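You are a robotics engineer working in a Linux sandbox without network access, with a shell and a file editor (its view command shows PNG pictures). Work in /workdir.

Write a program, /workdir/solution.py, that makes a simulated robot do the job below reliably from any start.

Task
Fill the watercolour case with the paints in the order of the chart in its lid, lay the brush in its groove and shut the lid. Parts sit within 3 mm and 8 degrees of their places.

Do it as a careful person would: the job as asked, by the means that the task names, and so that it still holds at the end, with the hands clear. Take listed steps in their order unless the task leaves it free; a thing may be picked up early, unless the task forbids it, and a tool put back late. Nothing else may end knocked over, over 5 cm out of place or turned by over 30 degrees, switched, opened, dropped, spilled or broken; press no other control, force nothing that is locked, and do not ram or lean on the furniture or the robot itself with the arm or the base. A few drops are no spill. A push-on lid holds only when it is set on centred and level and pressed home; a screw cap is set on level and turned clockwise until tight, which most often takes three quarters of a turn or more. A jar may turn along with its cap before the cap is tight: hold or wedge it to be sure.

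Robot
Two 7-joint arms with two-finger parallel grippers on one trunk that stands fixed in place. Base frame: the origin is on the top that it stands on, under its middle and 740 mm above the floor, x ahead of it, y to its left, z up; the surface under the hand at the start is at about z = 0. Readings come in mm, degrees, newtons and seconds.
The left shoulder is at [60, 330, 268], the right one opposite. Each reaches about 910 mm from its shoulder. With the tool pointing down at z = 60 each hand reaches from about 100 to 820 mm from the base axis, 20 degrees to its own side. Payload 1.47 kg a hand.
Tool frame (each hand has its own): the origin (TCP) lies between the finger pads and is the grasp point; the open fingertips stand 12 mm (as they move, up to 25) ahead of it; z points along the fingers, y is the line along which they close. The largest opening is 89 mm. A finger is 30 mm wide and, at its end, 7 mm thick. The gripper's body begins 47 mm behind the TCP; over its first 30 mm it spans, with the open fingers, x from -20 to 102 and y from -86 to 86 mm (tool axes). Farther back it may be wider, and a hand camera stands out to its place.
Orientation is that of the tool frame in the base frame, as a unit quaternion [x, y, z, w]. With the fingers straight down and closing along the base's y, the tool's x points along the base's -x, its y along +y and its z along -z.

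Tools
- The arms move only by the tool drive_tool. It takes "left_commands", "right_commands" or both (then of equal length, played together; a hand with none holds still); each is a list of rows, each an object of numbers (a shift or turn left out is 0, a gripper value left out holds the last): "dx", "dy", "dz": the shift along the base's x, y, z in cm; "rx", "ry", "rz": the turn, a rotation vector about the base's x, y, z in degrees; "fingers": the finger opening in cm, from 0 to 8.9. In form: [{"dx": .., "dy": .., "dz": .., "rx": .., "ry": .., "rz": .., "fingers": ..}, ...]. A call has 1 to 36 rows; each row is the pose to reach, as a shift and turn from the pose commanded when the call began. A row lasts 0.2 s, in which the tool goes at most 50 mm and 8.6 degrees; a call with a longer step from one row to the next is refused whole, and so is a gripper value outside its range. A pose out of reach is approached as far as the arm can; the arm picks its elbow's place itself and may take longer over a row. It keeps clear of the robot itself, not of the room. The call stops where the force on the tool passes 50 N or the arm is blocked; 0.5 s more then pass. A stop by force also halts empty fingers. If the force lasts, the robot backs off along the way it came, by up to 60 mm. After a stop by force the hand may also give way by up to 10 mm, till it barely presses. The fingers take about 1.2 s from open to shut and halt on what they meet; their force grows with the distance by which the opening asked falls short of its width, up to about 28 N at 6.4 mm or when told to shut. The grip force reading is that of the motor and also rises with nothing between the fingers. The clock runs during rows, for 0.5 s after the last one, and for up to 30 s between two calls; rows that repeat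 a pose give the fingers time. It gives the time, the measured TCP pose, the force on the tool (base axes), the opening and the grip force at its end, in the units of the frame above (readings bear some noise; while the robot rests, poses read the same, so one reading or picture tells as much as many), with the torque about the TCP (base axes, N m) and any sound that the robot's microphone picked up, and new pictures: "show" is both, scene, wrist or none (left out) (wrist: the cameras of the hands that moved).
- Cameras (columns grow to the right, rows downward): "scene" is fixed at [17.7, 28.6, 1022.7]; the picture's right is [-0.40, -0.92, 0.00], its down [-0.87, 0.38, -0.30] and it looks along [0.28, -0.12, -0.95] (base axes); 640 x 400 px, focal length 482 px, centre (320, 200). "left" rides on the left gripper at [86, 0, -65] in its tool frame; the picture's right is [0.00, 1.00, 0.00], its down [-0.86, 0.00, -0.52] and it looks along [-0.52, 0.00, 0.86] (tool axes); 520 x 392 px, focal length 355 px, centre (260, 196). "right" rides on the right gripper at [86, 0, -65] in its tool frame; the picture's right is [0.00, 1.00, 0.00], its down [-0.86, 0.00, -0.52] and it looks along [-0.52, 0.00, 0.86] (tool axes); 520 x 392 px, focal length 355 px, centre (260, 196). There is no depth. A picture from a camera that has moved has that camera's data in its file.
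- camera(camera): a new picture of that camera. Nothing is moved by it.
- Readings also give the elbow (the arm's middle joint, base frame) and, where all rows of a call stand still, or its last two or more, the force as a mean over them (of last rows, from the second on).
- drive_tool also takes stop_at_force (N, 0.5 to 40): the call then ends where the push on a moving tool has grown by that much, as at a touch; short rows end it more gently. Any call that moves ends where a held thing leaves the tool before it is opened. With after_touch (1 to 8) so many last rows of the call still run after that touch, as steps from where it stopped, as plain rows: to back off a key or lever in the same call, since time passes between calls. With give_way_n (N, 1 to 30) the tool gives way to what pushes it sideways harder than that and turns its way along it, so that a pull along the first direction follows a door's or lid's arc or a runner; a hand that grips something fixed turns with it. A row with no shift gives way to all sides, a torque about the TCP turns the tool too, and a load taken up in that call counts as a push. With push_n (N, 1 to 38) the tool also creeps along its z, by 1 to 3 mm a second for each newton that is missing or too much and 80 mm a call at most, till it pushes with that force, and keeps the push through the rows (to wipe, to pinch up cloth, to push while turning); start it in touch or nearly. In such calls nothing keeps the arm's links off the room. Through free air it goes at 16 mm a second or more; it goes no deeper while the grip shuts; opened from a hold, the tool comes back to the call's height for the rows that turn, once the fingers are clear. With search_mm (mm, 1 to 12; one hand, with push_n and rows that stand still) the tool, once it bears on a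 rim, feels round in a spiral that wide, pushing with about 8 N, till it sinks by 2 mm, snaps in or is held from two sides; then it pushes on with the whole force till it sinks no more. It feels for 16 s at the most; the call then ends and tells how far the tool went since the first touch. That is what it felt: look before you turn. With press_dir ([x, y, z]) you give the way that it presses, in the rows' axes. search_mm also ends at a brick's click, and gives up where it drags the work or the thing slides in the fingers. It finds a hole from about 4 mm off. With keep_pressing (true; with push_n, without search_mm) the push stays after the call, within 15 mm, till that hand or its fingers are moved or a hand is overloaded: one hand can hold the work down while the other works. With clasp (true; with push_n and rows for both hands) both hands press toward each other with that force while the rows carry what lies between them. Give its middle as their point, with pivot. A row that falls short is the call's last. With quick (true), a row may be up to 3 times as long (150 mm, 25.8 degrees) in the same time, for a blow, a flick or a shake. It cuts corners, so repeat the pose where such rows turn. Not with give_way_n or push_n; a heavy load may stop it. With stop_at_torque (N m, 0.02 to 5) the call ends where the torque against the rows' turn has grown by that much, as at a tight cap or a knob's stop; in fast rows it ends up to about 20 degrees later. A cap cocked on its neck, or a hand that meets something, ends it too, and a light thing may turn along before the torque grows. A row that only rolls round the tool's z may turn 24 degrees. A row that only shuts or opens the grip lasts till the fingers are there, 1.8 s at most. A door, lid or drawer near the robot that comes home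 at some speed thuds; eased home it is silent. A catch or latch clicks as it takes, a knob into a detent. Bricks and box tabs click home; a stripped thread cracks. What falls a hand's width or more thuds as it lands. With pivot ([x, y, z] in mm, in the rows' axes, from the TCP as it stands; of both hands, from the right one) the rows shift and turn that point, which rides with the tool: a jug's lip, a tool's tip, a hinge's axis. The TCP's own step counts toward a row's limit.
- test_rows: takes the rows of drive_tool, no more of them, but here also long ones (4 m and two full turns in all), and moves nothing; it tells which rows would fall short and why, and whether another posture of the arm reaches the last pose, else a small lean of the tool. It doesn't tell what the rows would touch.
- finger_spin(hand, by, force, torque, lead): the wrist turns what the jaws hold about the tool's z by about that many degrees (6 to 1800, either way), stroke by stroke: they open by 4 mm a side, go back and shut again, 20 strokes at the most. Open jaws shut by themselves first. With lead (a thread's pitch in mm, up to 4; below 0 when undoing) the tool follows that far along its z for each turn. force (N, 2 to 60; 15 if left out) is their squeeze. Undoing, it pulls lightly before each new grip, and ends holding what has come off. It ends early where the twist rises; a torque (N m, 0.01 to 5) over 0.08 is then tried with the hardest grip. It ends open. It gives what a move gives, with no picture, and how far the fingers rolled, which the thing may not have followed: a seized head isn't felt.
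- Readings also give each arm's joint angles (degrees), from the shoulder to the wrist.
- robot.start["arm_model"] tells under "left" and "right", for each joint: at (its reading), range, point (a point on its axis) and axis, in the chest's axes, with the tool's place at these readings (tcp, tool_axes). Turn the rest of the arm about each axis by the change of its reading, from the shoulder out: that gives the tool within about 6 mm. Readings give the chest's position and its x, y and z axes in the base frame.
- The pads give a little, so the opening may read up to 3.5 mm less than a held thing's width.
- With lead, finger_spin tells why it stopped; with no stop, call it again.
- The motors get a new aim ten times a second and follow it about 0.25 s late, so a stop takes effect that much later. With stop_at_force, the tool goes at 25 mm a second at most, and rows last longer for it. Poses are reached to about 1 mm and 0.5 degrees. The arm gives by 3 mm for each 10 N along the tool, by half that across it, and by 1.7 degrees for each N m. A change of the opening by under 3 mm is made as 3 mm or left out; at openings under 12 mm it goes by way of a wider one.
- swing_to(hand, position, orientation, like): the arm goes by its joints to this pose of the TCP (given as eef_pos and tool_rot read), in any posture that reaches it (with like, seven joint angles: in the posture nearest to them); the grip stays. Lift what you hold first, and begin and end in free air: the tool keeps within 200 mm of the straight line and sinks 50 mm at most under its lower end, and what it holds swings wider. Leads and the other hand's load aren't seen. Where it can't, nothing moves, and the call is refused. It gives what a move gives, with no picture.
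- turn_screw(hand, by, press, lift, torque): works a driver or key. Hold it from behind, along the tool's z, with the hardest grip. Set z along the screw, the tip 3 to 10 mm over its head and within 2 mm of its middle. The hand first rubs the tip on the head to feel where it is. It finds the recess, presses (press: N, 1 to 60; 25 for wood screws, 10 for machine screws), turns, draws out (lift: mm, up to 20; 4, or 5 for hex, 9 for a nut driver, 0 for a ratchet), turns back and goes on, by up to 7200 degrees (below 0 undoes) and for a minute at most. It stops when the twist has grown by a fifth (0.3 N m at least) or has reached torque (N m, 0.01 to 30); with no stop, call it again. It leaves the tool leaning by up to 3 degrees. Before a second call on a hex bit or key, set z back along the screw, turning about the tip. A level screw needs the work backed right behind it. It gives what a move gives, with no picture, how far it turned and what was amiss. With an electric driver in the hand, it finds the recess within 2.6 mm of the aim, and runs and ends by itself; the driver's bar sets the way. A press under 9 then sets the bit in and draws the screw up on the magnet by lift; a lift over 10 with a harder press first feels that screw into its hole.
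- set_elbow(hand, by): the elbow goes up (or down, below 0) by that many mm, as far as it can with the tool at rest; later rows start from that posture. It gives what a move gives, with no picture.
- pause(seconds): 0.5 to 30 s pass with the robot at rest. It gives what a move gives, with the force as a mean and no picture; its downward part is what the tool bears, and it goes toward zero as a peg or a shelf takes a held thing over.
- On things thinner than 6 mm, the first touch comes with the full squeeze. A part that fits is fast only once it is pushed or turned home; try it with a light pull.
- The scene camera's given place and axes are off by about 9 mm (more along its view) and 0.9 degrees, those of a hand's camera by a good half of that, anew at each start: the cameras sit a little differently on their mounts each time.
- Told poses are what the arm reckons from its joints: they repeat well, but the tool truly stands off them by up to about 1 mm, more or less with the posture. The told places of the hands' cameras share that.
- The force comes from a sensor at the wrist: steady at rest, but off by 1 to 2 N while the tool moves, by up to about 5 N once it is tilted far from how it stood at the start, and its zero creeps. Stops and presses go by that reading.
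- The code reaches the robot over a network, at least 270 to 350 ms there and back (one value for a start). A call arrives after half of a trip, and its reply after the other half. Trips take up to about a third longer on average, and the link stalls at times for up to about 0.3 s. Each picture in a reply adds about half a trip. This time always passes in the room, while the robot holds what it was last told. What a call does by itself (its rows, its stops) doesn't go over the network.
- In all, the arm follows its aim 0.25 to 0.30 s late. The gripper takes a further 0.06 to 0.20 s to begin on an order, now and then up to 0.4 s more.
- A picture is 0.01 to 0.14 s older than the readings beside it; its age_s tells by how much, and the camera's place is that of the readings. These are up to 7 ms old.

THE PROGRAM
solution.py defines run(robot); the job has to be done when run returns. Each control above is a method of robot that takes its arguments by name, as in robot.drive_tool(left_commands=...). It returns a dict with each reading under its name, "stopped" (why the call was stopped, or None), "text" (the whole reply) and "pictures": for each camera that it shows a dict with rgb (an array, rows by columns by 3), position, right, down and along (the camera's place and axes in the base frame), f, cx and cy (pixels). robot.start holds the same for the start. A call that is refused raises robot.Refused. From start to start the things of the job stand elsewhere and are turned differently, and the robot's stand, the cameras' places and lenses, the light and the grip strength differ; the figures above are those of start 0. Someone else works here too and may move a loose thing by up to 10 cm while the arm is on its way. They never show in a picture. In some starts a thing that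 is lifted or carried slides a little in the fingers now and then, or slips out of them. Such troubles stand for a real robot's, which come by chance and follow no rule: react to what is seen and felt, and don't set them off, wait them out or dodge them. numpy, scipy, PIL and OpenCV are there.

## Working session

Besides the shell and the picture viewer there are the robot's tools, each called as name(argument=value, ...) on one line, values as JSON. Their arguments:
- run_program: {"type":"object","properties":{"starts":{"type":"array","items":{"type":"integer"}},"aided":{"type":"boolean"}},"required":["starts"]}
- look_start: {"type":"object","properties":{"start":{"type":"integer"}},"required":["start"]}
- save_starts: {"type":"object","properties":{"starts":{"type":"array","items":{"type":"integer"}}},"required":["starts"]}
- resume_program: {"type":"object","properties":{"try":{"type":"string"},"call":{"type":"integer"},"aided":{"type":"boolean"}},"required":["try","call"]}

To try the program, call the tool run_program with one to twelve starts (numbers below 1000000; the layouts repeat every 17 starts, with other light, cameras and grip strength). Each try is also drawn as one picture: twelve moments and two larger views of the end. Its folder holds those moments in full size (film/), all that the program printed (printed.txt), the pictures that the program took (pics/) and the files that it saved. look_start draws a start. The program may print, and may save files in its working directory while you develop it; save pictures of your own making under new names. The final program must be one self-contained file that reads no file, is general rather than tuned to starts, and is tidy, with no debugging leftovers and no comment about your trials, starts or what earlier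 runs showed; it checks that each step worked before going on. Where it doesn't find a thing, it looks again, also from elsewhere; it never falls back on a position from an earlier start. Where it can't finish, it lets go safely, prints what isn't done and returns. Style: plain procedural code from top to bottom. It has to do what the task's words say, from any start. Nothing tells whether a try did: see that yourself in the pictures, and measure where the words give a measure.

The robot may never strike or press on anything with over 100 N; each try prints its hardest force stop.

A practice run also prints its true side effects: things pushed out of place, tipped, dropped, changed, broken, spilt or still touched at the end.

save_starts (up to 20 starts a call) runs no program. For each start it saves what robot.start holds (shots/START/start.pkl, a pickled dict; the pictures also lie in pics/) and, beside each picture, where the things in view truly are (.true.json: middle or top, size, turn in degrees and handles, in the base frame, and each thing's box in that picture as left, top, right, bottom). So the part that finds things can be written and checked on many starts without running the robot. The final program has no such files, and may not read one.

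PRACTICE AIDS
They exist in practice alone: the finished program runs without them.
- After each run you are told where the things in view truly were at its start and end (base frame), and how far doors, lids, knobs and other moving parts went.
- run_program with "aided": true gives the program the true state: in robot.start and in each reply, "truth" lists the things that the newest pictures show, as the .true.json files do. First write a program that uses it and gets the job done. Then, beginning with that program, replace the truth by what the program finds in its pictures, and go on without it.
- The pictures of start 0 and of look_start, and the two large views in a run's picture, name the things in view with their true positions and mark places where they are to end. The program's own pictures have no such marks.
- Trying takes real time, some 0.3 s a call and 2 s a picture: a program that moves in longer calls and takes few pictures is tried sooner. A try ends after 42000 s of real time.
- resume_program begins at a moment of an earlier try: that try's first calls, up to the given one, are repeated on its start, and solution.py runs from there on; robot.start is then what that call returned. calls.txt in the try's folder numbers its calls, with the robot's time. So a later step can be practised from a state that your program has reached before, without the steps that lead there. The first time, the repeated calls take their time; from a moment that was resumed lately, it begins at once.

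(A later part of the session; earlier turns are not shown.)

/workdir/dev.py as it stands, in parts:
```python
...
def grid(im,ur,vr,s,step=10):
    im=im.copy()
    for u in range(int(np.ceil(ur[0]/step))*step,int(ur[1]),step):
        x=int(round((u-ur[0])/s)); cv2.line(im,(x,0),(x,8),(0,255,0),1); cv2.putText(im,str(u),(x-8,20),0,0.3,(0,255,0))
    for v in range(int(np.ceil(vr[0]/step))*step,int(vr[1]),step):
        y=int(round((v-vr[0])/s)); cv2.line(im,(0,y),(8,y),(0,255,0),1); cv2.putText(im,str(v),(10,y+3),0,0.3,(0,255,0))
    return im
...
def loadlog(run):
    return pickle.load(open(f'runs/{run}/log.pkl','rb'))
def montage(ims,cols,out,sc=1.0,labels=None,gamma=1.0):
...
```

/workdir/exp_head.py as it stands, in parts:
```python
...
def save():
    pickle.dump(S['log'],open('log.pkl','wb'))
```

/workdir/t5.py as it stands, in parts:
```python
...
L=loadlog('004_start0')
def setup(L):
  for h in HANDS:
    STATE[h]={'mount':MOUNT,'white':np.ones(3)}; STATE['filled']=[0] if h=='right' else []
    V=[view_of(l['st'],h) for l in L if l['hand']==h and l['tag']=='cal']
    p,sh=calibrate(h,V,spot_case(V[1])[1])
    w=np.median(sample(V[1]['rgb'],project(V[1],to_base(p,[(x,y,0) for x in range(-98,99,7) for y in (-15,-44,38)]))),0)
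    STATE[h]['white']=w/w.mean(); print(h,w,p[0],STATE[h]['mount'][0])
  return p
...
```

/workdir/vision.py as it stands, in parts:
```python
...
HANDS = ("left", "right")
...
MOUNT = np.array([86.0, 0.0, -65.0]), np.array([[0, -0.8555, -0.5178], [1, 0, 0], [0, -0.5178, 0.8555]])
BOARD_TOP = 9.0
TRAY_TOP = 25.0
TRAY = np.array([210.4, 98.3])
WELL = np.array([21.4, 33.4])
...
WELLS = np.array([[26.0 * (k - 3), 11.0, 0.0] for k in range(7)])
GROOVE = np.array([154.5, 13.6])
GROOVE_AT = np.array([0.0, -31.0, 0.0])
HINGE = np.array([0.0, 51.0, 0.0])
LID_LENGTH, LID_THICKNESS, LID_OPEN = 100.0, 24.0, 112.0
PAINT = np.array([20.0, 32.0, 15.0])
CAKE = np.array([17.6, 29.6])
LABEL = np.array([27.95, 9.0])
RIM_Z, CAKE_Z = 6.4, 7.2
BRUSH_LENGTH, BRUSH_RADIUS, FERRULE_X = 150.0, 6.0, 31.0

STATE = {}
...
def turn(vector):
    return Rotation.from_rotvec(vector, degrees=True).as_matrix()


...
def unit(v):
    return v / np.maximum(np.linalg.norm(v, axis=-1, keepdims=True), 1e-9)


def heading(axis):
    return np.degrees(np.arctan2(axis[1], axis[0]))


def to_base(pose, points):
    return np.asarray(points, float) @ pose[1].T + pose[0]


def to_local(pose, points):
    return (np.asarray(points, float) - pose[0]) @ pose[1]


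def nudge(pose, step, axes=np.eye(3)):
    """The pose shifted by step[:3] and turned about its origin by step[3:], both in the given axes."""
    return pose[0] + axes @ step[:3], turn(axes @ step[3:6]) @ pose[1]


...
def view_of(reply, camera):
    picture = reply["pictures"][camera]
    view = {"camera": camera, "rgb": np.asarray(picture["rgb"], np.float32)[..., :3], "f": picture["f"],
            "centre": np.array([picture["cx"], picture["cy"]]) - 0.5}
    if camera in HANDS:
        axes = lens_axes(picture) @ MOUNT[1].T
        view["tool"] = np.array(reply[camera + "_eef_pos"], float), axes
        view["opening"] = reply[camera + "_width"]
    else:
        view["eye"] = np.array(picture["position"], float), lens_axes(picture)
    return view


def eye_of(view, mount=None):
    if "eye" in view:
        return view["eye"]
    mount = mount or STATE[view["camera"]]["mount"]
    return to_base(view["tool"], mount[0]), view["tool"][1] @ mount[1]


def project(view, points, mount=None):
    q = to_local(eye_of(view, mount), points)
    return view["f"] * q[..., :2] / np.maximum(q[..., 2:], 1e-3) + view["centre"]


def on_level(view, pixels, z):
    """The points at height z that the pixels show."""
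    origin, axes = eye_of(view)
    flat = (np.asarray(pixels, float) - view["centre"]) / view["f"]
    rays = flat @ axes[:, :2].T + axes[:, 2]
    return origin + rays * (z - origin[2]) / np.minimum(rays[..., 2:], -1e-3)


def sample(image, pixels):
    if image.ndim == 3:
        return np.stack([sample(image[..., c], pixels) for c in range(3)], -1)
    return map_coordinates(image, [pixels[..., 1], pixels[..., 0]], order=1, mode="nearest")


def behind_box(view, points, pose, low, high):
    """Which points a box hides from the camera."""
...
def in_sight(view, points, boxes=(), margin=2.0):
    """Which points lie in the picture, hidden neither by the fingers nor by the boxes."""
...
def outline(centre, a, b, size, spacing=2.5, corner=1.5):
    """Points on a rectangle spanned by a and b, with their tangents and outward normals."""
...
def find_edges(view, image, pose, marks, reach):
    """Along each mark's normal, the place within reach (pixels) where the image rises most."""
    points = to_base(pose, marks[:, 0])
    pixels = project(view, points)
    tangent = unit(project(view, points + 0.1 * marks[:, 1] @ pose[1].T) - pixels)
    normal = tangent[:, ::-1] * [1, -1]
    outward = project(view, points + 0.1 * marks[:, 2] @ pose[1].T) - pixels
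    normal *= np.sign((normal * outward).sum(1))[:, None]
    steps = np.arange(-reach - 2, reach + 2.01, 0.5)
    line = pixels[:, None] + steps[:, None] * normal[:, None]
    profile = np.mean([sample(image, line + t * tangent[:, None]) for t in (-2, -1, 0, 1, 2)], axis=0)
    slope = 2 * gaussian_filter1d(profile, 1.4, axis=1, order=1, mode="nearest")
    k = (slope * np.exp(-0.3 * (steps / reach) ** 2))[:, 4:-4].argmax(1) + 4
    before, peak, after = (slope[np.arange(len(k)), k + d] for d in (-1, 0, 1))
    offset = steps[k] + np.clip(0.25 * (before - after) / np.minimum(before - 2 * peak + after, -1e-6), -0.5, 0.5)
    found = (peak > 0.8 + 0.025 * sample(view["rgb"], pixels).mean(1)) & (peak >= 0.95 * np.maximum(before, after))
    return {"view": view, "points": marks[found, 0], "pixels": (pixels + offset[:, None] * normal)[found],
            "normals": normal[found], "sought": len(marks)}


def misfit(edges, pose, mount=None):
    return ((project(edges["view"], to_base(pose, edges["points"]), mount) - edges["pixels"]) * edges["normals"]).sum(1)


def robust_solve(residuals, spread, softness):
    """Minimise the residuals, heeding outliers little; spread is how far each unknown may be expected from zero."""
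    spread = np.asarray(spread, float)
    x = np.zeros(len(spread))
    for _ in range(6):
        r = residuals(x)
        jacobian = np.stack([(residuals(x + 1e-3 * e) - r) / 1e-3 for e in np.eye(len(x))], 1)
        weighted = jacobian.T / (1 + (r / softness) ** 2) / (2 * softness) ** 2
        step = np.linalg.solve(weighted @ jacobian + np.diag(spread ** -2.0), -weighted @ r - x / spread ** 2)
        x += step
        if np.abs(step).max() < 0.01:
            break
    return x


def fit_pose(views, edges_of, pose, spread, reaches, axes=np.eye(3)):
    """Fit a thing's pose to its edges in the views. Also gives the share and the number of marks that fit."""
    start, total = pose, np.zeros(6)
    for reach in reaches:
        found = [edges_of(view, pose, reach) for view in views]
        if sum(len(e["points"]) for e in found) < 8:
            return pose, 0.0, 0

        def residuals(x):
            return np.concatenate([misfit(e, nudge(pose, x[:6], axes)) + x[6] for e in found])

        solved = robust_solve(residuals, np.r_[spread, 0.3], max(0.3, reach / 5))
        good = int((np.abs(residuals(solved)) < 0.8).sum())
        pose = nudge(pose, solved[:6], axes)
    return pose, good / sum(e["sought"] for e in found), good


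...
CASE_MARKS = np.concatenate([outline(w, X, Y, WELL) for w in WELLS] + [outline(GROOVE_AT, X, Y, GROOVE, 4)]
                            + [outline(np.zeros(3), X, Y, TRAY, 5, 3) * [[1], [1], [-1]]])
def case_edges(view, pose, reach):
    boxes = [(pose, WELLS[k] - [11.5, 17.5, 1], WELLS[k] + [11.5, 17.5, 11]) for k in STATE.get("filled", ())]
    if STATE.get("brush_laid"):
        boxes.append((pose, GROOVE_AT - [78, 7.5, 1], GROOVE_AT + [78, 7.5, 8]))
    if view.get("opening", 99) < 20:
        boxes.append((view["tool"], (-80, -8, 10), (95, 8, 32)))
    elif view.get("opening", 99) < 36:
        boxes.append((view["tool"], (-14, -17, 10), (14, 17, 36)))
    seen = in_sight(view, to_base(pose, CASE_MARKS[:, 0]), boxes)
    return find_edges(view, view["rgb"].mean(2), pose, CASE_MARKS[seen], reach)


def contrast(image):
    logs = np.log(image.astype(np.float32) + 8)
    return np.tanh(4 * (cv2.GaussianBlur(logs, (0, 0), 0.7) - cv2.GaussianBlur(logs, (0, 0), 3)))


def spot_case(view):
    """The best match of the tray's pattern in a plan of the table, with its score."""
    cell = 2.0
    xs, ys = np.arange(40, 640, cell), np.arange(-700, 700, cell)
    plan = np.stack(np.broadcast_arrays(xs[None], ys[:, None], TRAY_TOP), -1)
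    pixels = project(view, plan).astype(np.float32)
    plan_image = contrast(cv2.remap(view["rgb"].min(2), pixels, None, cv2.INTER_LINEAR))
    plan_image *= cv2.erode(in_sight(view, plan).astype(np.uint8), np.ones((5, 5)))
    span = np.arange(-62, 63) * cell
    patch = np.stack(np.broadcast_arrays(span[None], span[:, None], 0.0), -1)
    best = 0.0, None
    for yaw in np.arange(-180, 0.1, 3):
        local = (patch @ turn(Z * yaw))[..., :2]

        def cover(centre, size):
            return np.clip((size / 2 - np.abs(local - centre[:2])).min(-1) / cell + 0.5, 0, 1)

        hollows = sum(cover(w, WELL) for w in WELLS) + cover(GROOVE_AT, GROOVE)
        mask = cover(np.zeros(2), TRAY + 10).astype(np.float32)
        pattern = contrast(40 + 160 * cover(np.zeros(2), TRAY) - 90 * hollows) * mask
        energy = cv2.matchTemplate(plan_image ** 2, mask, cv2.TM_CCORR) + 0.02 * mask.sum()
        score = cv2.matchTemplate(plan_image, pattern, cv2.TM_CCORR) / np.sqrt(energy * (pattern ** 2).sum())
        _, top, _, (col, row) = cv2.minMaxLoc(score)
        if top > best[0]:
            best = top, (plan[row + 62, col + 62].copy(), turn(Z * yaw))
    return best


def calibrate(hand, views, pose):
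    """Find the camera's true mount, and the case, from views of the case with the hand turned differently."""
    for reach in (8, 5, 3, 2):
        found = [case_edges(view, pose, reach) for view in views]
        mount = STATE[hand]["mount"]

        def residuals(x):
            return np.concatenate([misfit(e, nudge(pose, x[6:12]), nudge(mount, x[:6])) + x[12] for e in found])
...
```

View /workdir/v/a.png

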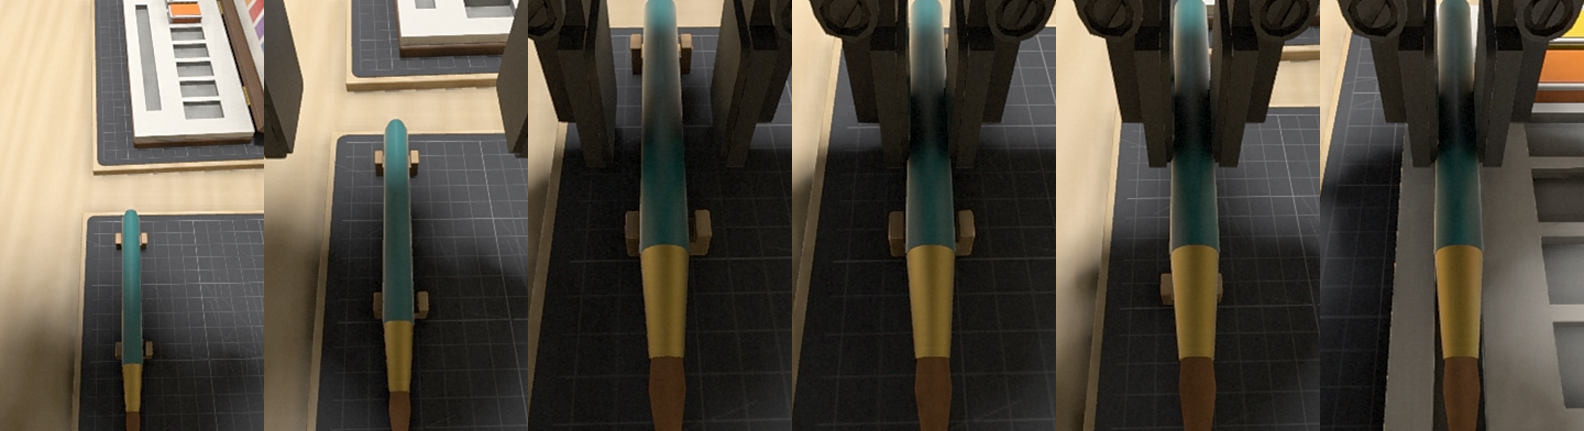

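```bash
cd /workdir; cat > t7.py <<'EOF'
from t5 import *
from dev import grid
from PIL import Image
p=setup(L)
th=np.radians(112); d=np.array([0,-np.cos(th),np.sin(th)]); n=np.array([0,np.sin(th),np.cos(th)])
ims=[]
for i in (25,26,28):
    v=view_of(L[i]['st'],'right')
    u=np.arange(-110,110,.4); s=np.arange(105,-5,-.4)
    P=HINGE+u[None,:,None]*X+s[:,None,None]*d+20*n
    im=sample(v['rgb'],project(v,to_base(p,P))).astype(np.uint8)
    ims.append(grid(im,(-110,110),(-105,5),.4))
# brush
for i in (50,51,52):
    v=view_of(L[i]['st'],'right')
    u=np.arange(-82,83,.3); s=np.arange(-12,12,.3)
    for z in (22.7,):
        P=np.array([255.3,-368.2,z])+u[None,:,None]*-Y+s[:,None,None]*X
        im=(sample(v['rgb'],project(v,P))/255)**.6*255
        ims.append(grid(im.astype(np.uint8),(-82,83),(-12,12),.3)[:,:550])
Image.fromarray(np.vstack(ims)).resize((825,int(sum(i.shape[0] for i in ims)*1.5))).save('v/a.png')
EOF
python3 t7.py
```

```text
left [160.8  152.34 138.86] [ 301.23 -114.69   25.  ] [ 86.46   2.55 -64.6 ]
right [219.13 209.31 196.2 ] [ 300.96 -114.11   25.  ] [ 83.01   1.63 -65.13]
```

View /workdir/v/a.png

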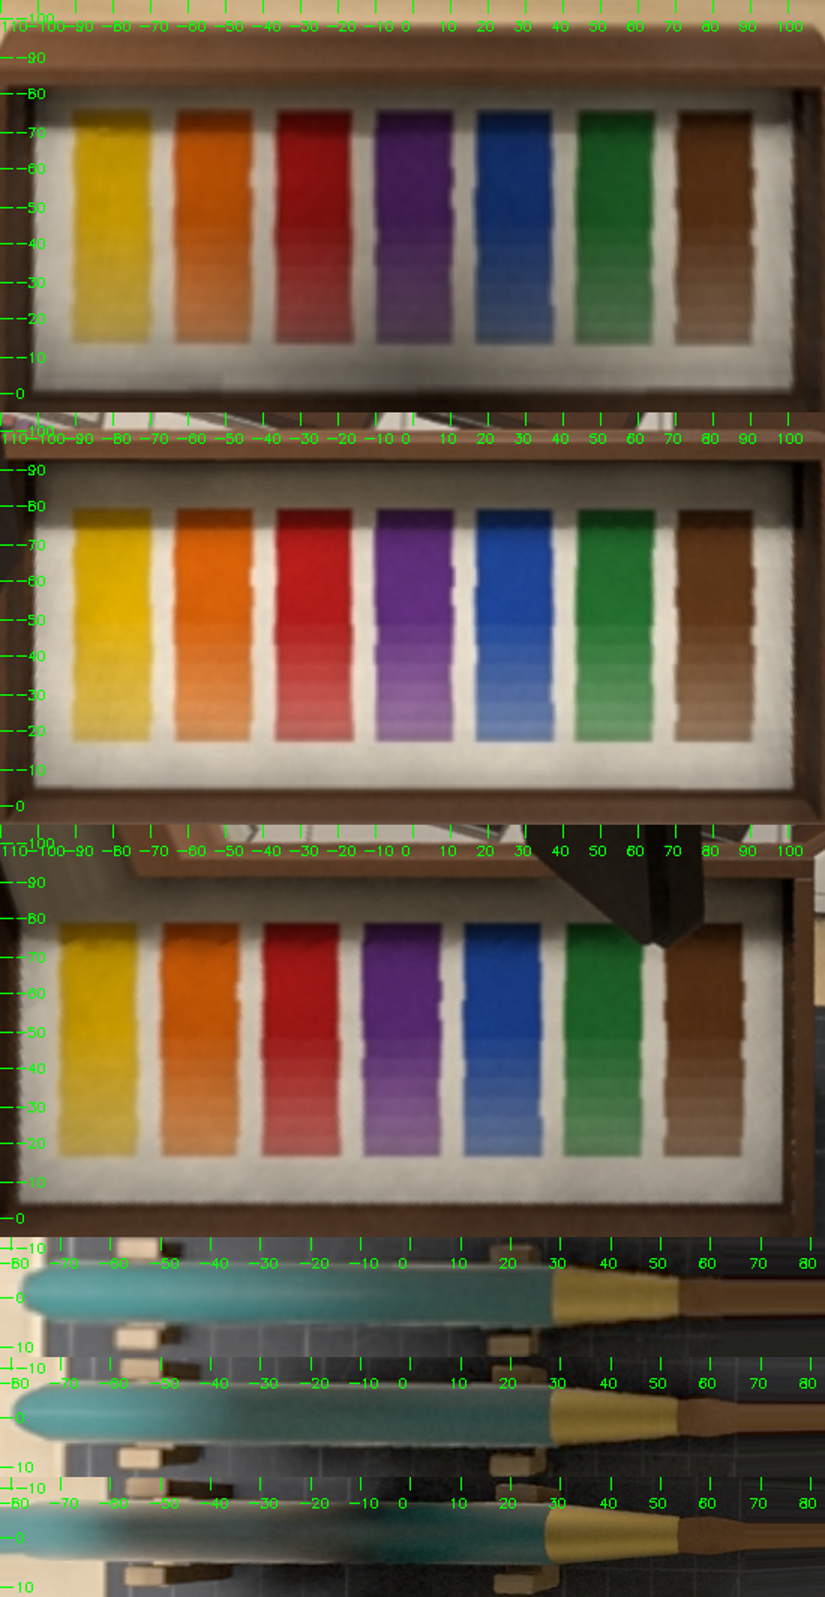

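```bash
cd /workdir; python3 - <<'EOF'
s=open('vision.py').read()
s=s[:s.index('def contrast(image)')]
s=s.replace('BRUSH_LENGTH, BRUSH_RADIUS, FERRULE_X = 150.0, 6.0, 31.0','''BRUSH_LENGTH, BRUSH_RADIUS = 150.0, 5.9
FERRULE_X, HAIR_X, HAIR_RADIUS = 30.0, 54.3, 3.8
TEAL, GOLD, BRISTLE = np.array([0.1, 0.45, 0.45]), np.array([0.8, 0.6, 0.2]), np.array([0.35, 0.18, 0.08])''')
s=s.replace('''def fit_pose(views, edges_of, pose, spread, reaches, axes=np.eye(3)):
    """Fit a thing's pose to its edges in the views. Also gives the share and the number of marks that fit."""
    start, total = pose, np.zeros(6)
    for reach in reaches:
        found = [edges_of(view, pose, reach) for view in views]
        if sum(len(e["points"]) for e in found) < 8:
            return pose, 0.0, 0

        def residuals(x):
            return np.concatenate([misfit(e, nudge(pose, x[:6], axes)) + x[6] for e in found])

        solved = robust_solve(residuals, np.r_[spread, 0.3], max(0.3, reach / 5))
        good = int((np.abs(residuals(solved)) < 0.8).sum())
        pose = nudge(pose, solved[:6], axes)
    return pose, good / sum(e["sought"] for e in found), good
''','''def fit_pose(views, edges_of, guess, spread, reaches, axes=np.eye(3), halo=0.3):
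    """Fit a thing's pose to its edges in the views; also gives the share and the number of marks that fit.

    spread is how far off the guess may be, along and about the axes; halo is how far (pixels) blur may swell it.
    """
    pose, solved = guess, np.zeros(7)
    for reach in reaches:
        found = [e for view in views for e in edges_of(view, pose, reach)]
        if sum(len(e["points"]) for e in found) < 8:
            return guess, 0.0, 0

        def residuals(x):
            return np.concatenate([misfit(e, nudge(guess, x, axes)) + x[6] for e in found])

        solved = robust_solve(residuals, np.r_[spread, halo], max(0.3, reach / 5), solved)
        pose = nudge(guess, solved, axes)
    good = int((np.abs(residuals(solved)) < 0.9).sum())
    return pose, good / sum(e["sought"] for e in found), good


def plan_of(view, z, cell):
    """A grid over the table at height z, the picture laid out on it, and which cells the camera sees."""
    plan = np.stack(np.broadcast_arrays(np.arange(20, 640, cell)[None], np.arange(-700, 700, cell)[:, None], z), -1)
    image = cv2.remap(view["rgb"], project(view, plan).astype(np.float32), None, cv2.INTER_LINEAR)
    return plan, image, cv2.erode(in_sight(view, plan).astype(np.uint8), np.ones((5, 5)))


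def cover(points, centre, size, cell):
    """How much of the cell at each point a rectangle covers."""
    return np.clip((np.asarray(size) / 2 - np.abs(points - np.asarray(centre)[:2])).min(-1) / cell + 0.5, 0, 1)


def best_match(plan, feature, pattern_of, radius, headings):
    """The score and pose of the best match of a turned pattern in a plan."""
    cell = plan[0, 1, 0] - plan[0, 0, 0]
    half = int(radius / cell)
    span = np.arange(-half, half + 1) * cell
    patch = np.stack(np.broadcast_arrays(span[None], span[:, None], 0.0), -1)
    feature = np.pad(feature.astype(np.float32), half)
    best = -1.0, None
    for angle in headings:
        pattern, mask = (a.astype(np.float32) for a in pattern_of((patch @ turn(Z * angle))[..., :2], cell))
        energy = np.maximum(cv2.matchTemplate(feature ** 2, mask, cv2.TM_CCORR), 0) + 0.02 * mask.sum()
        score = cv2.matchTemplate(feature, pattern, cv2.TM_CCORR) / np.sqrt(energy * (pattern ** 2).sum())
        _, top, _, (col, row) = cv2.minMaxLoc(score)
        if top > best[0]:
            best = top, (plan[row, col].copy(), turn(Z * angle))
    return best
''')
s=s.replace('''def robust_solve(residuals, spread, softness):''','''def robust_solve(residuals, spread, softness, start=None):''')
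s=s.replace('''    x = np.zeros(len(spread))
''','''    x = np.zeros(len(spread)) if start is None else start.copy()
''')
s=s.replace('''    return find_edges(view, view["rgb"].mean(2), pose, CASE_MARKS[seen], reach)''','''    return [find_edges(view, view["grey"], pose, CASE_MARKS[seen], reach)]''')
s=s.replace('''    if camera in HANDS:
        axes''','''    view["grey"] = view["rgb"].mean(2)
    if camera in HANDS:
        axes''')
s=s.replace('sample(view["rgb"], pixels).mean(1)','sample(view["grey"], pixels)')
s+='''def contrast(image):
    logs = np.log(image.astype(np.float32) + 8)
    return np.tanh(4 * (cv2.GaussianBlur(logs, (0, 0), 0.7) - cv2.GaussianBlur(logs, (0, 0), 3)))


def tray_pattern(points, cell):
    hollows = sum(cover(points, w, WELL, cell) for w in WELLS) + cover(points, GROOVE_AT, GROOVE, cell)
    mask = cover(points, (0, 0), TRAY + 10, cell)
    return contrast(40 + 160 * cover(points, (0, 0), TRAY, cell) - 90 * hollows) * mask, mask


def spot_case(view):
    """The score and rough pose of what looks most like the open case."""
    plan, image, seen = plan_of(view, TRAY_TOP, 2.0)
    return best_match(plan, contrast(image.min(2)) * seen, tray_pattern, 124, np.arange(-180, 1, 3))


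def calibrate(hand, views, pose):
    """Find the camera's true mount, and the case, from views of the case with the hand turned differently."""
    solved, guess = np.zeros(13), pose
    for reach in (8, 5, 3, 2):
        found = [e for view in views for e in case_edges(view, pose, reach)]

        def residuals(x):
            return np.concatenate([misfit(e, nudge(guess, x[6:]), nudge(MOUNT, x)) + x[12] for e in found])

        spread = [5, 5, 5, 1, 1, 1, 20, 20, 1e-3, 1e-3, 1e-3, 5, 0.3]
        solved = robust_solve(residuals, spread, max(0.3, reach / 4), solved)
        STATE[hand]["mount"], pose = nudge(MOUNT, solved), nudge(guess, solved[6:])
    return pose, (np.abs(residuals(solved)) < 0.9).sum() / max(1, sum(e["sought"] for e in found))


def note_white(view, case):
    """Take the camera's colour cast from the tray."""
    points = to_base(case, [(x, y, 0) for x in range(-98, 99, 7) for y in (-44, -15, 38)])
    colours = sample(view["rgb"], project(view, points[in_sight(view, points)]))
    usable = colours[colours.max(1) <= max(240, np.percentile(colours.max(1), 20))]
    STATE[view["camera"]]["white"] = np.median(usable / usable.mean(1, keepdims=True), 0).astype(np.float32)


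def balanced(view):
    return view["rgb"] / STATE[view["camera"]]["white"]


def lid_pose(case, angle):
    """The lid's frame: origin on the hinge, -y toward its free edge, z out of its top."""
    return to_base(case, HINGE), case[1] @ turn(-X * angle)


def lid_box(case, margin=0.0):
    return (lid_pose(case, LID_OPEN), np.array([-106, -LID_LENGTH - 1, 0]) - margin,
            np.array([106, 0, LID_THICKNESS]) + margin)


def read_chart(view, case):
    """The colour of the swatch above each well, relative to the paper beside it."""
    image, lid, colours = balanced(view), lid_pose(case, LID_OPEN), []
    for well in WELLS:
        points = [[(well[0] + x, -up, 15.5) for x in np.arange(-17, 17.1, 0.5)] for up in range(56, 73, 2)]
        rows = sample(image, project(view, to_base(lid, points)))
        paper = rows.min(2)
        white = (paper[:, :18].max(1) + paper[:, -18:].max(1)) / 2
        colours.append(np.median((rows[:, 24:-24] / white[:, None, None]).reshape(-1, 3), 0))
    return np.array(colours)


# ---------------------------------------------------------------- the paints

# A paint's coloured faces: middle, the axes that span them, normal, size.
FACES = [(Z * CAKE_Z, X, Y, Z, CAKE)] + [(s * PAINT[0] / 2, Y, Z, s, LABEL) for s in (X, -X)]
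# How a paint can rest: upright, on a side, on an end, upside down.
RESTS = [np.eye(3), turn(Y * 90), turn(X * 90), turn(Y * 180)]


def tint_of(colour):
    """Weights that give zero on white, grey and black and most on this colour."""
    return unit(colour - colour.mean()).astype(np.float32)


def faces_shown(view, pose):
    eye = to_local(pose, eye_of(view)[0])
    return [face for face in FACES if unit(eye - face[0]) @ face[3] > 0.3]


def paint_edges(colour, held=False):
    """An edge finder for a paint: the outlines of its cake and labels. In the hand, the sharp ones only."""
    def edges_of(view, pose, reach):
        eye, parts = to_local(pose, eye_of(view)[0]), [np.zeros((0, 3, 3))]
        for middle, a, b, normal, size in faces_shown(view, pose):
            marks = outline(middle, a, b, size, 1.3, 1.5)
            if size is CAKE:
                near = ((eye - marks[:, 0]) * marks[:, 2]).sum(1) > 0
                marks[near, 0, 2] = RIM_Z
                marks = marks[near] if held else marks
            parts.append(marks)
        marks = np.concatenate(parts)
        seen = in_sight(view, to_base(pose, marks[:, 0]), margin=0.0)
        return [find_edges(view, balanced(view) @ (-2 * tint_of(colour)), pose, marks[seen], reach)]
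    return edges_of


def face_colours(view, pose, face):
    """The colours seen well inside a face, and along the white border round it."""
    middle, a, b, normal, size = face
    steps = np.linspace(-0.36, 0.36, 7)
    inside = np.array([middle + s * size[0] * a + t * size[1] * b for s in steps for t in steps])
    border = outline(middle - normal * (0.6 if size is CAKE else 0), a, b, size + 1.8, 3, 2)[:, 0]
    image = balanced(view)
    return [sample(image, project(view, to_base(pose, points))) for points in (inside, border)]


def likeness(view, pose, colour):
    """How much more of the colour lies on each face in sight than on its border; the worst face counts most."""
    gaps = []
    for face in faces_shown(view, pose):
        inside, border = (c @ tint_of(colour) / (c.mean(1) + 10) for c in face_colours(view, pose, face))
        gaps.append(np.percentile(inside, 25) - np.mean(border))
    return (np.mean(gaps) + np.min(gaps)) / 2 if gaps else 0.0


def colour_of(view, pose):
    """A paint's colour relative to the white of its pan, taken where it shines least."""
    eye = to_local(pose, eye_of(view)[0])
    face = max(FACES, key=lambda f: unit(eye - f[0]) @ f[3] * f[4].prod())
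    inside, border = face_colours(view, pose, face)
    purity = np.ptp(inside, axis=1) / (inside.max(1) + 5)
    return np.median(inside[purity >= np.median(purity)], 0) / (np.percentile(border.max(1), 70) + 1)


def colour_gap(seen, swatch):
    """How unlike a swatch a paint looks, allowing for some shade and shine."""
    gain, shine = np.meshgrid(np.linspace(-0.7, 0.7, 29), np.linspace(0, 0.5, 21))
    model = ((np.exp(gain)[..., None] * swatch) ** 2.2 + shine[..., None] ** 2.2) ** (1 / 2.2)
    error = ((model - seen) ** 2).sum(-1) / (0.04 + 0.05 * seen.max()) ** 2
    return float(np.sqrt((error + (gain / 0.25) ** 2 + (shine / 0.25) ** 2).min()))


def colour_patches(view):
    """The compact coloured patches in a picture: middle, second moments and colour of each."""
    image = cv2.GaussianBlur(balanced(view), (0, 0), 0.6)
    purity = np.ptp(image, axis=2) / (image.max(2) + 12)
    patches = []
    for level in (0.65, 0.55, 0.46, 0.38, 0.31, 0.25, 0.19, 0.13):
        mask = cv2.morphologyEx((purity > level).astype(np.uint8), cv2.MORPH_OPEN, np.ones((2, 2)), anchor=(0, 0))
        count, labels, stats, _ = cv2.connectedComponentsWithStats(mask, connectivity=4)
        for k in np.flatnonzero((stats[:, 4] > 50) & (stats[:, 4] < 12000)):
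            left, top, width, height, area = stats[k]
            pixels = np.argwhere(labels[top:top + height, left:left + width] == k)[:, ::-1] + [left, top]
            middle, moments = pixels.mean(0), np.cov(pixels.T) + np.eye(2) / 12
            known = any(np.linalg.norm(middle - p[0]) < 1.5 and area < 1.2 * p[3] for p in patches)
            if k and not known and area > 0.88 * 12 * np.sqrt(np.linalg.det(moments)):
                patches.append((middle, moments, np.median(image[pixels[:, 1], pixels[:, 0]], 0), area))
    return patches


def poses_for_patch(view, patch, floor, rests):
    """The poses of a paint resting at that height in which one of its faces has the patch's shape."""
    poses, angles = [], np.arange(0, 360, 5.0)
    for rest in rests:
        height = floor + np.abs(rest[2]) @ PAINT / 2
        axes = turn(angles[:, None] * Z) @ rest
        for middle, a, b, normal, size in FACES:
            point = on_level(view, patch[0], height + (rest @ middle)[2])
            slope = (project(view, point + np.eye(3)) - patch[0]).T
            sides = slope @ axes @ np.stack([a * size[0], b * size[1]], 1)
            ratios = np.linalg.eigvals(np.linalg.inv(patch[1]) @ sides @ sides.transpose(0, 2, 1) / 12).real
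            error = np.linalg.norm(np.log(np.maximum(ratios, 1e-6)), axis=1)
            error[axes @ normal @ unit(eye_of(view)[0] - point) < 0.3] = 9
            best = (error < 0.55) & (error <= np.roll(error, 1)) & (error < np.roll(error, -1))
            for k in np.flatnonzero(best):
                if rest is not RESTS[0] or size is LABEL or angles[k] < 180:
                    poses.append((point - axes[k] @ middle, axes[k]))
    return poses


def spot_paints(view, case, swatch=None):
    """The upright paints in a picture; or, given a swatch, the paints of about its hue however they lie."""
    paints = []
    for patch in colour_patches(view):
        spot = on_level(view, patch[0], TRAY_TOP)
        if behind_box(view, spot, *lid_box(case, 2)) or not in_sight(view, spot):
            continue
        if swatch is not None and tint_of(patch[2]) @ tint_of(swatch) < 0.9:
            continue
        on_case = (np.abs(to_local(case, spot)[:2]) < TRAY / 2 + 5).all()
        poses = poses_for_patch(view, patch, TRAY_TOP if on_case else BOARD_TOP, RESTS[:1] if swatch is None else RESTS)
        scores = np.array([likeness(view, pose, patch[2]) for pose in poses])
        for k in np.argsort(-scores)[:4]:
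            if scores[k] < 0.04:
                break
            lean = 12 if on_case else 1.5
            pose, share, count = fit_pose([view], paint_edges(patch[2]), poses[k], [9, 9, 5, lean, lean, 12], (3, 2))
            score = likeness(view, pose, patch[2])
            if share > 0.7 and count > 35 and score > 0.08 and 0 < pose[0][2] < 60:
                paints.append({"pose": pose, "colour": colour_of(view, pose), "worth": score * count * share ** 2})
    kept = []
    for paint in sorted(paints, key=lambda p: -p["worth"]):
        if all(np.linalg.norm((paint["pose"][0] - other["pose"][0])[:2]) > 16 for other in kept):
            kept.append(paint)
    return kept


# ---------------------------------------------------------------- the brush

def brush_edges(view, pose, reach):
    """The brush's flanks, its butt, and the two ends of its ferrule."""
    eye, image = to_local(pose, eye_of(view)[0]), balanced(view)
    facing = unit(eye * [0, 1, 1])
    side = np.cross(facing, X)

    def flanks(xs, radii):
        return [(x * X + s * r * side, X, s * side) for x, r in zip(xs, radii) for s in (1, -1)]

    def ring(x, radius):
        arcs = [(np.cos(a) * facing + np.sin(a) * side, np.cos(a) * side - np.sin(a) * facing)
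                for a in np.linspace(-0.7, 0.7, 12)]
        return [(x * X + radius * out, along, X) for out, along in arcs]

    handle, ferrule = np.arange(-62, FERRULE_X - 2, 3), np.arange(FERRULE_X + 2, HAIR_X - 1, 1.5)
    taper = np.interp(ferrule, [FERRULE_X, HAIR_X], [BRUSH_RADIUS, HAIR_RADIUS])
    groups = [(flanks(handle, [BRUSH_RADIUS] * len(handle)), -3 * tint_of(TEAL)),
              (flanks(ferrule, taper), -2 * tint_of(GOLD)),
              (ring(FERRULE_X, BRUSH_RADIUS), 2 * tint_of(GOLD - TEAL)),
              (ring(HAIR_X, HAIR_RADIUS), unit(BRISTLE - GOLD).astype(np.float32))]
    found = []
    for marks, weights in groups:
        marks = np.array(marks)
        seen = in_sight(view, to_base(pose, marks[:, 0]), margin=-1.0)
        found.append(find_edges(view, image @ weights, pose, marks[seen], reach))
    return found


def brush_pattern(points, cell):
    mask = cover(points, (-5, 0), (150, 22), cell)
    pattern = cover(points, (-22, 0), (104, 10), cell) - cover(points, (46, 0), (32, 9), cell)
    return pattern * mask, mask


def spot_brush(view, case):
    """The brush's pose as one picture shows it, or None."""
    plan, image, seen = plan_of(view, TRAY_TOP, 2.0)
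    red, green, blue = np.moveaxis(image / STATE[view["camera"]]["white"], 2, 0)
    light = (red + green + blue) / 3 + 10
    teal = np.clip((np.minimum(green, blue) - red - 2) / light * 5, 0, 1)
    gold = np.clip((np.minimum(red, green) - blue) / light * 3 - 0.9, 0, 1)
    seen = seen * ~behind_box(view, plan, *lid_box(case, 2))
    score, pose = best_match(plan, (teal - gold) * seen, brush_pattern, 84, np.arange(0, 360, 4))
    if score < 0.4:
        return None
    pose, share, count = fit_pose([view], brush_edges, pose, [9, 9, 3, 1e-3, 1, 5], (8, 4, 2), pose[1], halo=1.0)
    return pose if share > 0.5 and count > 40 else None
'''
open('vision.py','w').write(s)
EOF
cat > t5.py <<'EOF'
from vision import *
import time
from dev import loadlog, montage
np.set_printoptions(precision=2,suppress=True,linewidth=170)
def setup(L,verbose=True):
  for h in HANDS:
    STATE[h]={'mount':MOUNT,'white':np.ones(3)}; STATE['filled']=[0] if h=='right' else []
    V=[view_of(l['st'],h) for l in L if l['hand']==h and l['tag']=='cal']
    p,sh=calibrate(h,V,spot_case(V[1])[1]); note_white(V[1],p)
    chart=read_chart(V[1],p)
    if verbose: print(h,STATE[h]['white'],p[0],STATE[h]['mount'][0],sh); print(chart.T)
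  return p,chart
EOF
cat > t8.py <<'EOF'
from t5 import *
L=loadlog('004_start0'); case,chart=setup(L)
for i in (7,8,9,32,33,34,50,60,24,49):
    l=L[i]; v=view_of(l['st'],l['hand']); t0=time.time(); P=spot_paints(v,case); print(i,l['tag'],'%.1fs'%(time.time()-t0))
    for p in P:
        T=min([t for t in l['st']['truth'] if 'paint' in t['name']],key=lambda t:np.linalg.norm(t['centre']-p['pose'][0]))
        print('   %-7s'%T['name'].split()[0],p['pose'][0]-T['centre'],'%.1f'%((heading(p['pose'][1][:,0])-T['yaw']+90)%180-90),p['colour'],'%.0f'%p['worth'],np.round([colour_gap(p['colour'],c) for c in chart],1))
for i in (32,50,51,52,53,54,56,59,60):
    l=L[i]; v=view_of(l['st'],l['hand']); t0=time.time(); T=[t for t in l['st']['truth'] if 'brush' in t['name']][0]
    b=spot_brush(v,case) if l['tag'] not in('bgrip','blift','bhover') else None
    q,sh,n=fit_pose([v],brush_edges,(np.array(T['centre']),turn(Z*T['yaw'])),[9,9,5,1e-3,3,5],(6,3,2),turn(Z*T['yaw']),halo=1)
    print(i,l['tag'],b and (b[0]-T['centre'],round(heading(b[1][:,0])-T['yaw'],1)),'| free',q[0]-T['centre'],q[1][2,0]*57.3,sh,n,'%.1fs'%(time.time()-t0))
EOF
python3 t8.py
```

```text
left [1.07 1.01 0.92] [ 301.23 -114.69   25.  ] [ 86.45   2.55 -64.6 ] 0.9772063120981882
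[[0.99 0.94 0.8  0.42 0.13 0.15 0.44]
 [0.8  0.44 0.13 0.21 0.32 0.51 0.27]
 [0.   0.04 0.13 0.6  0.75 0.22 0.13]]
right [1.05 1.01 0.95] [ 300.96 -114.11   25.  ] [ 83.01   1.63 -65.13] 0.9859109830291386
[[1.01 0.97 0.81 0.43 0.14 0.16 0.45]
 [0.82 0.45 0.13 0.22 0.32 0.51 0.27]
 [0.   0.04 0.13 0.61 0.75 0.23 0.14]]
7 blk 0.1s
   red     [ 0.52  0.65 -2.43] 0.4 [0.77 0.23 0.24] 62 [4.7 2.4 0.9 6.1 7.2 6.6 3. ]
   yellow  [ 0.02  0.42 -0.44] 0.1 [0.99 0.83 0.22] 55 [0.9 3.5 5.2 7.9 8.5 6.8 4.3]
   blue    [-0.52 -1.71  3.77] 0.7 [0.2  0.33 0.73] 36 [8.2 7.7 7.1 3.7 0.6 5.8 6.2]
8 blk 0.2s
   blue    [-0.74 -1.53  2.31] 0.9 [0.19 0.33 0.72] 73 [8.3 7.8 7.2 3.8 0.6 5.8 6.3]
   yellow  [-0.21  1.   -1.44] 0.0 [0.76 0.6  0.14] 73 [1.3 2.8 4.5 7.1 7.7 6.1 3. ]
   red     [ 0.14  0.41 -1.17] 0.5 [0.78 0.2  0.2 ] 68 [4.9 2.6 0.7 6.5 7.6 7.  3.3]
   green   [ 0.5   0.45 -0.38] 0.0 [0.55 0.77 0.62] 2 [4.4 4.9 4.9 3.9 4.  2.3 3.8]
9 blk 0.2s
   yellow  [-0.27  0.2   0.26] 0.0 [0.68 0.52 0.12] 64 [1.7 2.6 4.1 6.8 7.5 5.8 2.5]
   blue    [ 0.8   0.47 -0.23] 0.4 [0.21 0.37 0.83] 62 [8.3 7.9 7.4 4.1 0.7 6.2 6.6]
   green   [ 0.35  0.63 -0.4 ] 0.0 [0.48 0.71 0.53] 8 [4.5 4.9 4.7 4.  4.  1.9 3.6]
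32 blk 0.2s
   orange  [ 0.09 -0.25  0.22] -0.0 [0.97 0.53 0.36] 36 [2.9 1.4 2.2 6.  6.9 6.  3. ]
   teal    [ 2.36  1.24 -5.  ] -0.2 [0.26 0.69 0.72] 34 [7.2 7.3 6.9 5.2 3.8 4.3 5.9]
   brown   [ 1.46  1.38 -3.65] 0.4 [0.56 0.4  0.3 ] 25 [3.1 2.6 2.5 4.3 5.2 3.9 1.2]
   yellow  [-0.24  7.72  7.01] -3.3 [1.   0.93 0.31] 8 [1.5 4.2 5.6 8.  8.6 6.5 4.8]
33 blk 0.2s
   orange  [ 0.01 -0.12 -0.57] -0.1 [0.89 0.4  0.12] 73 [3.2 0.6 2.5 7.4 8.1 7.2 3. ]
   teal    [ 2.31  1.26 -3.93] -0.1 [0.21 0.67 0.7 ] 33 [7.7 7.8 7.4 5.6 4.  4.6 6.3]
   brown   [ 2.56  2.43 -4.41] 0.2 [0.54 0.37 0.26] 17 [3.2 2.6 2.5 4.5 5.5 4.1 1. ]
34 blk 0.2s
   orange  [-0.04 -0.57  0.63] -0.2 [1.06 0.52 0.24] 86 [3.1 0.9 2.7 7.3 8.  7.1 3.3]
   teal    [ 2.55  1.26 -2.56] -0.2 [0.23 0.7  0.73] 26 [7.5 7.6 7.3 5.5 4.  4.6 6.3]
50 brush 0.2s
   teal    [ 3.47  1.92 -5.23] -0.3 [0.21 0.67 0.71] 40 [7.7 7.8 7.4 5.6 3.9 4.7 6.4]
   brown   [ 2.27  2.02 -4.  ] 0.3 [0.51 0.34 0.24] 31 [3.3 2.7 2.6 4.6 5.6 4.2 0.8]
   purple  [ 2.8   0.62 -4.13] -0.1 [0.43 0.26 0.6 ] 12 [6.4 5.6 4.9 0.6 2.9 4.9 4.3]
   orange  [-1.76 -6.09  4.98] 3.2 [1.04 0.56 0.25] 6 [2.6 1.1 2.9 7.1 7.8 6.9 3.2]
60 end 0.1s
   orange  [-0.97  0.52  1.41] 0.6 [1.01 0.53 0.21] 60 [2.7 0.9 2.9 7.2 7.9 7.  3.1]
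   yellow  [-1.21 -0.72  1.98] 0.5 [1.03 0.91 0.26] 46 [1.2 4.  5.6 8.2 8.8 6.9 4.8]
24 up 0.2s
   yellow  [-0.58  4.3  -6.16] 0.0 [0.91 0.68 0.11] 36 [0.9 2.7 4.9 7.9 8.5 7.1 3.7]
   green   [ 1.07 -3.59  2.36] -0.9 [0.37 0.74 0.45] 21 [5.2 5.8 5.7 5.1 5.  1.7 4.6]
49 up 0.1s
   orange  [0.63 0.45 0.12] 0.7 [0.84 0.38 0.15] 27 [3.3 0.9 2.2 7.  7.7 6.8 2.6]
32 blk (array([ 0.28, -0.39,  1.84]), np.float64(0.8)) | free [-0.2  -0.26 -0.32] 0.6768156878583697 0.9846153846153847 64 0.6s
50 brush (array([-0.32,  0.  ,  0.37]), np.float64(0.4)) | free [-0.32 -0.11 -0.95] 2.1303785856560067 0.8947368421052632 102 0.6s
51 brush (array([-0.09,  0.4 , -1.16]), np.float64(0.2)) | free [-0.09  0.28 -1.86] 1.125329456594789 0.7807017543859649 89 0.6s
52 brush None | free [-0.32  0.18  0.7 ] -2.395651069888228 0.6842105263157895 78 0.6s
53 bgrip None | free [ 0.44 -0.02  0.13] -0.9919329254704806 0.6666666666666666 76 0.0s
54 blift None | free [-0.27 -0.36 -0.84] 0.5068711120596686 0.6666666666666666 76 0.0s
56 bhover None | free [ 0.67 -0.27 -0.53] -0.4169325211984558 0.631578947368421 72 0.0s
59 bup (array([ 0.54, -1.21, -0.77]), np.float64(-0.1)) | free [ 0.55 -1.34 -1.17] 1.3092476907611785 0.8245614035087719 94 0.6s
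60 end (array([ 0.21, -0.59, -0.5 ]), np.float64(-0.2)) | free [ 1.17 -0.86 -2.55] 1.6055090874971134 0.868421052631579 99 0.6s
```

```bash
cd /workdir; cat > t9.py <<'EOF'
from t5 import *
L=loadlog('004_start0'); case,chart=setup(L,False)
ims=[]
for i in (7,32):
    l=L[i]; v=view_of(l['st'],l['hand'])
    image = cv2.GaussianBlur(balanced(v), (0, 0), 0.6); pur=np.ptp(image, axis=2) / (image.max(2) + 12)
    ims+=[v['rgb'][::-1,::-1],np.repeat(pur[::-1,::-1,None]*300,3,2).clip(0,255)]
    for T in [t for t in l['st']['truth'] if 'paint' in t['name']]:
        px=project(v,np.array(T['centre'])+[0,0,7])
        for p in colour_patches(v):
            if np.linalg.norm(p[0]-px)<8:
                ps=poses_for_patch(v,p,9,RESTS[:1]); sc=[likeness(v,q,p[2]) for q in ps]
                out=''
                if ps:
                    q,sh,n=fit_pose([v],paint_edges(p[2]),ps[np.argmax(sc)],[9,9,5,1.5,1.5,12],(3,2)); out=(q[0]-T['centre'],round(sh,2),n,round(likeness(v,q,p[2]),2))
                print(i,T['name'][:6],p[3],p[2],np.round(sc,2),out)
montage(ims,2,'v/a.png',1.2)
EOF
python3 t9.py
```

```text
7 yellow 760 [197.5  163.91  49.34] [0.55] (array([ 0.02,  0.42, -0.44]), 1.0, 124, np.float32(0.45))
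7 yellow 918 [196.28 163.76  50.65] [0.46] (array([ 0.02,  0.42, -0.44]), 1.0, 124, np.float32(0.45))
7 red pa 1146 [180.36  57.36  58.12] [0.77] (array([ 0.52,  0.65, -2.43]), 1.0, 70, np.float32(0.89))
7 red pa 1396 [180.12  58.6   59.71] [0.76] (array([ 0.51,  0.65, -2.41]), 1.0, 70, np.float32(0.89))
7 blue p 481 [ 43.07  71.77 154.75] [] 
7 blue p 752 [ 43.16  71.24 150.89] [0.21] (array([-0.58, -1.73,  3.87]), 0.9, 112, np.float32(0.38))
7 blue p 929 [ 44.05  71.61 150.89] [0.13] (array([-0.52, -1.71,  3.77]), 0.92, 114, np.float32(0.37))
7 green  1017 [140.13 182.03 155.85] [] 
32 yellow 59 [243.43 226.39  74.96] [] 
32 yellow 159 [243.05 226.48  80.03] [0.05 0.05] (array([-0.4 , 32.3 , -6.74]), 0.74, 52, np.float32(0.1))
32 yellow 194 [242.88 225.82  82.3 ] [-0.05  0.03  0.03] (array([-0.23, 33.02, -7.18]), 0.69, 48, np.float32(0.1))
32 yellow 253 [242.36 224.92  89.31] [-0.06] (array([-0.24,  5.53, -3.33]), 0.82, 102, np.float32(0.11))
32 orange 914 [125.14  70.35  48.67] [0.22] (array([ 0.09, -0.25,  0.22]), 1.0, 70, np.float32(0.52))
32 orange 1433 [120.06  68.77  47.46] [] 
32 purple 697 [52.87 33.67 67.53] [] 
32 purple 842 [52.26 33.18 66.76] [] 
32 brown  469 [121.07  86.53  66.53] [] 
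32 brown  637 [120.99  86.75  67.35] [0.26] (array([ 1.46,  1.38, -3.65]), 1.0, 70, np.float32(0.36))
32 teal p 879 [ 40.3   97.74 101.81] [0.43] (array([ 2.37,  1.24, -5.03]), 1.0, 70, np.float32(0.49))
32 teal p 1077 [ 41.17  97.67 101.48] [0.43] (array([ 2.36,  1.24, -5.  ]), 1.0, 70, np.float32(0.49))
```

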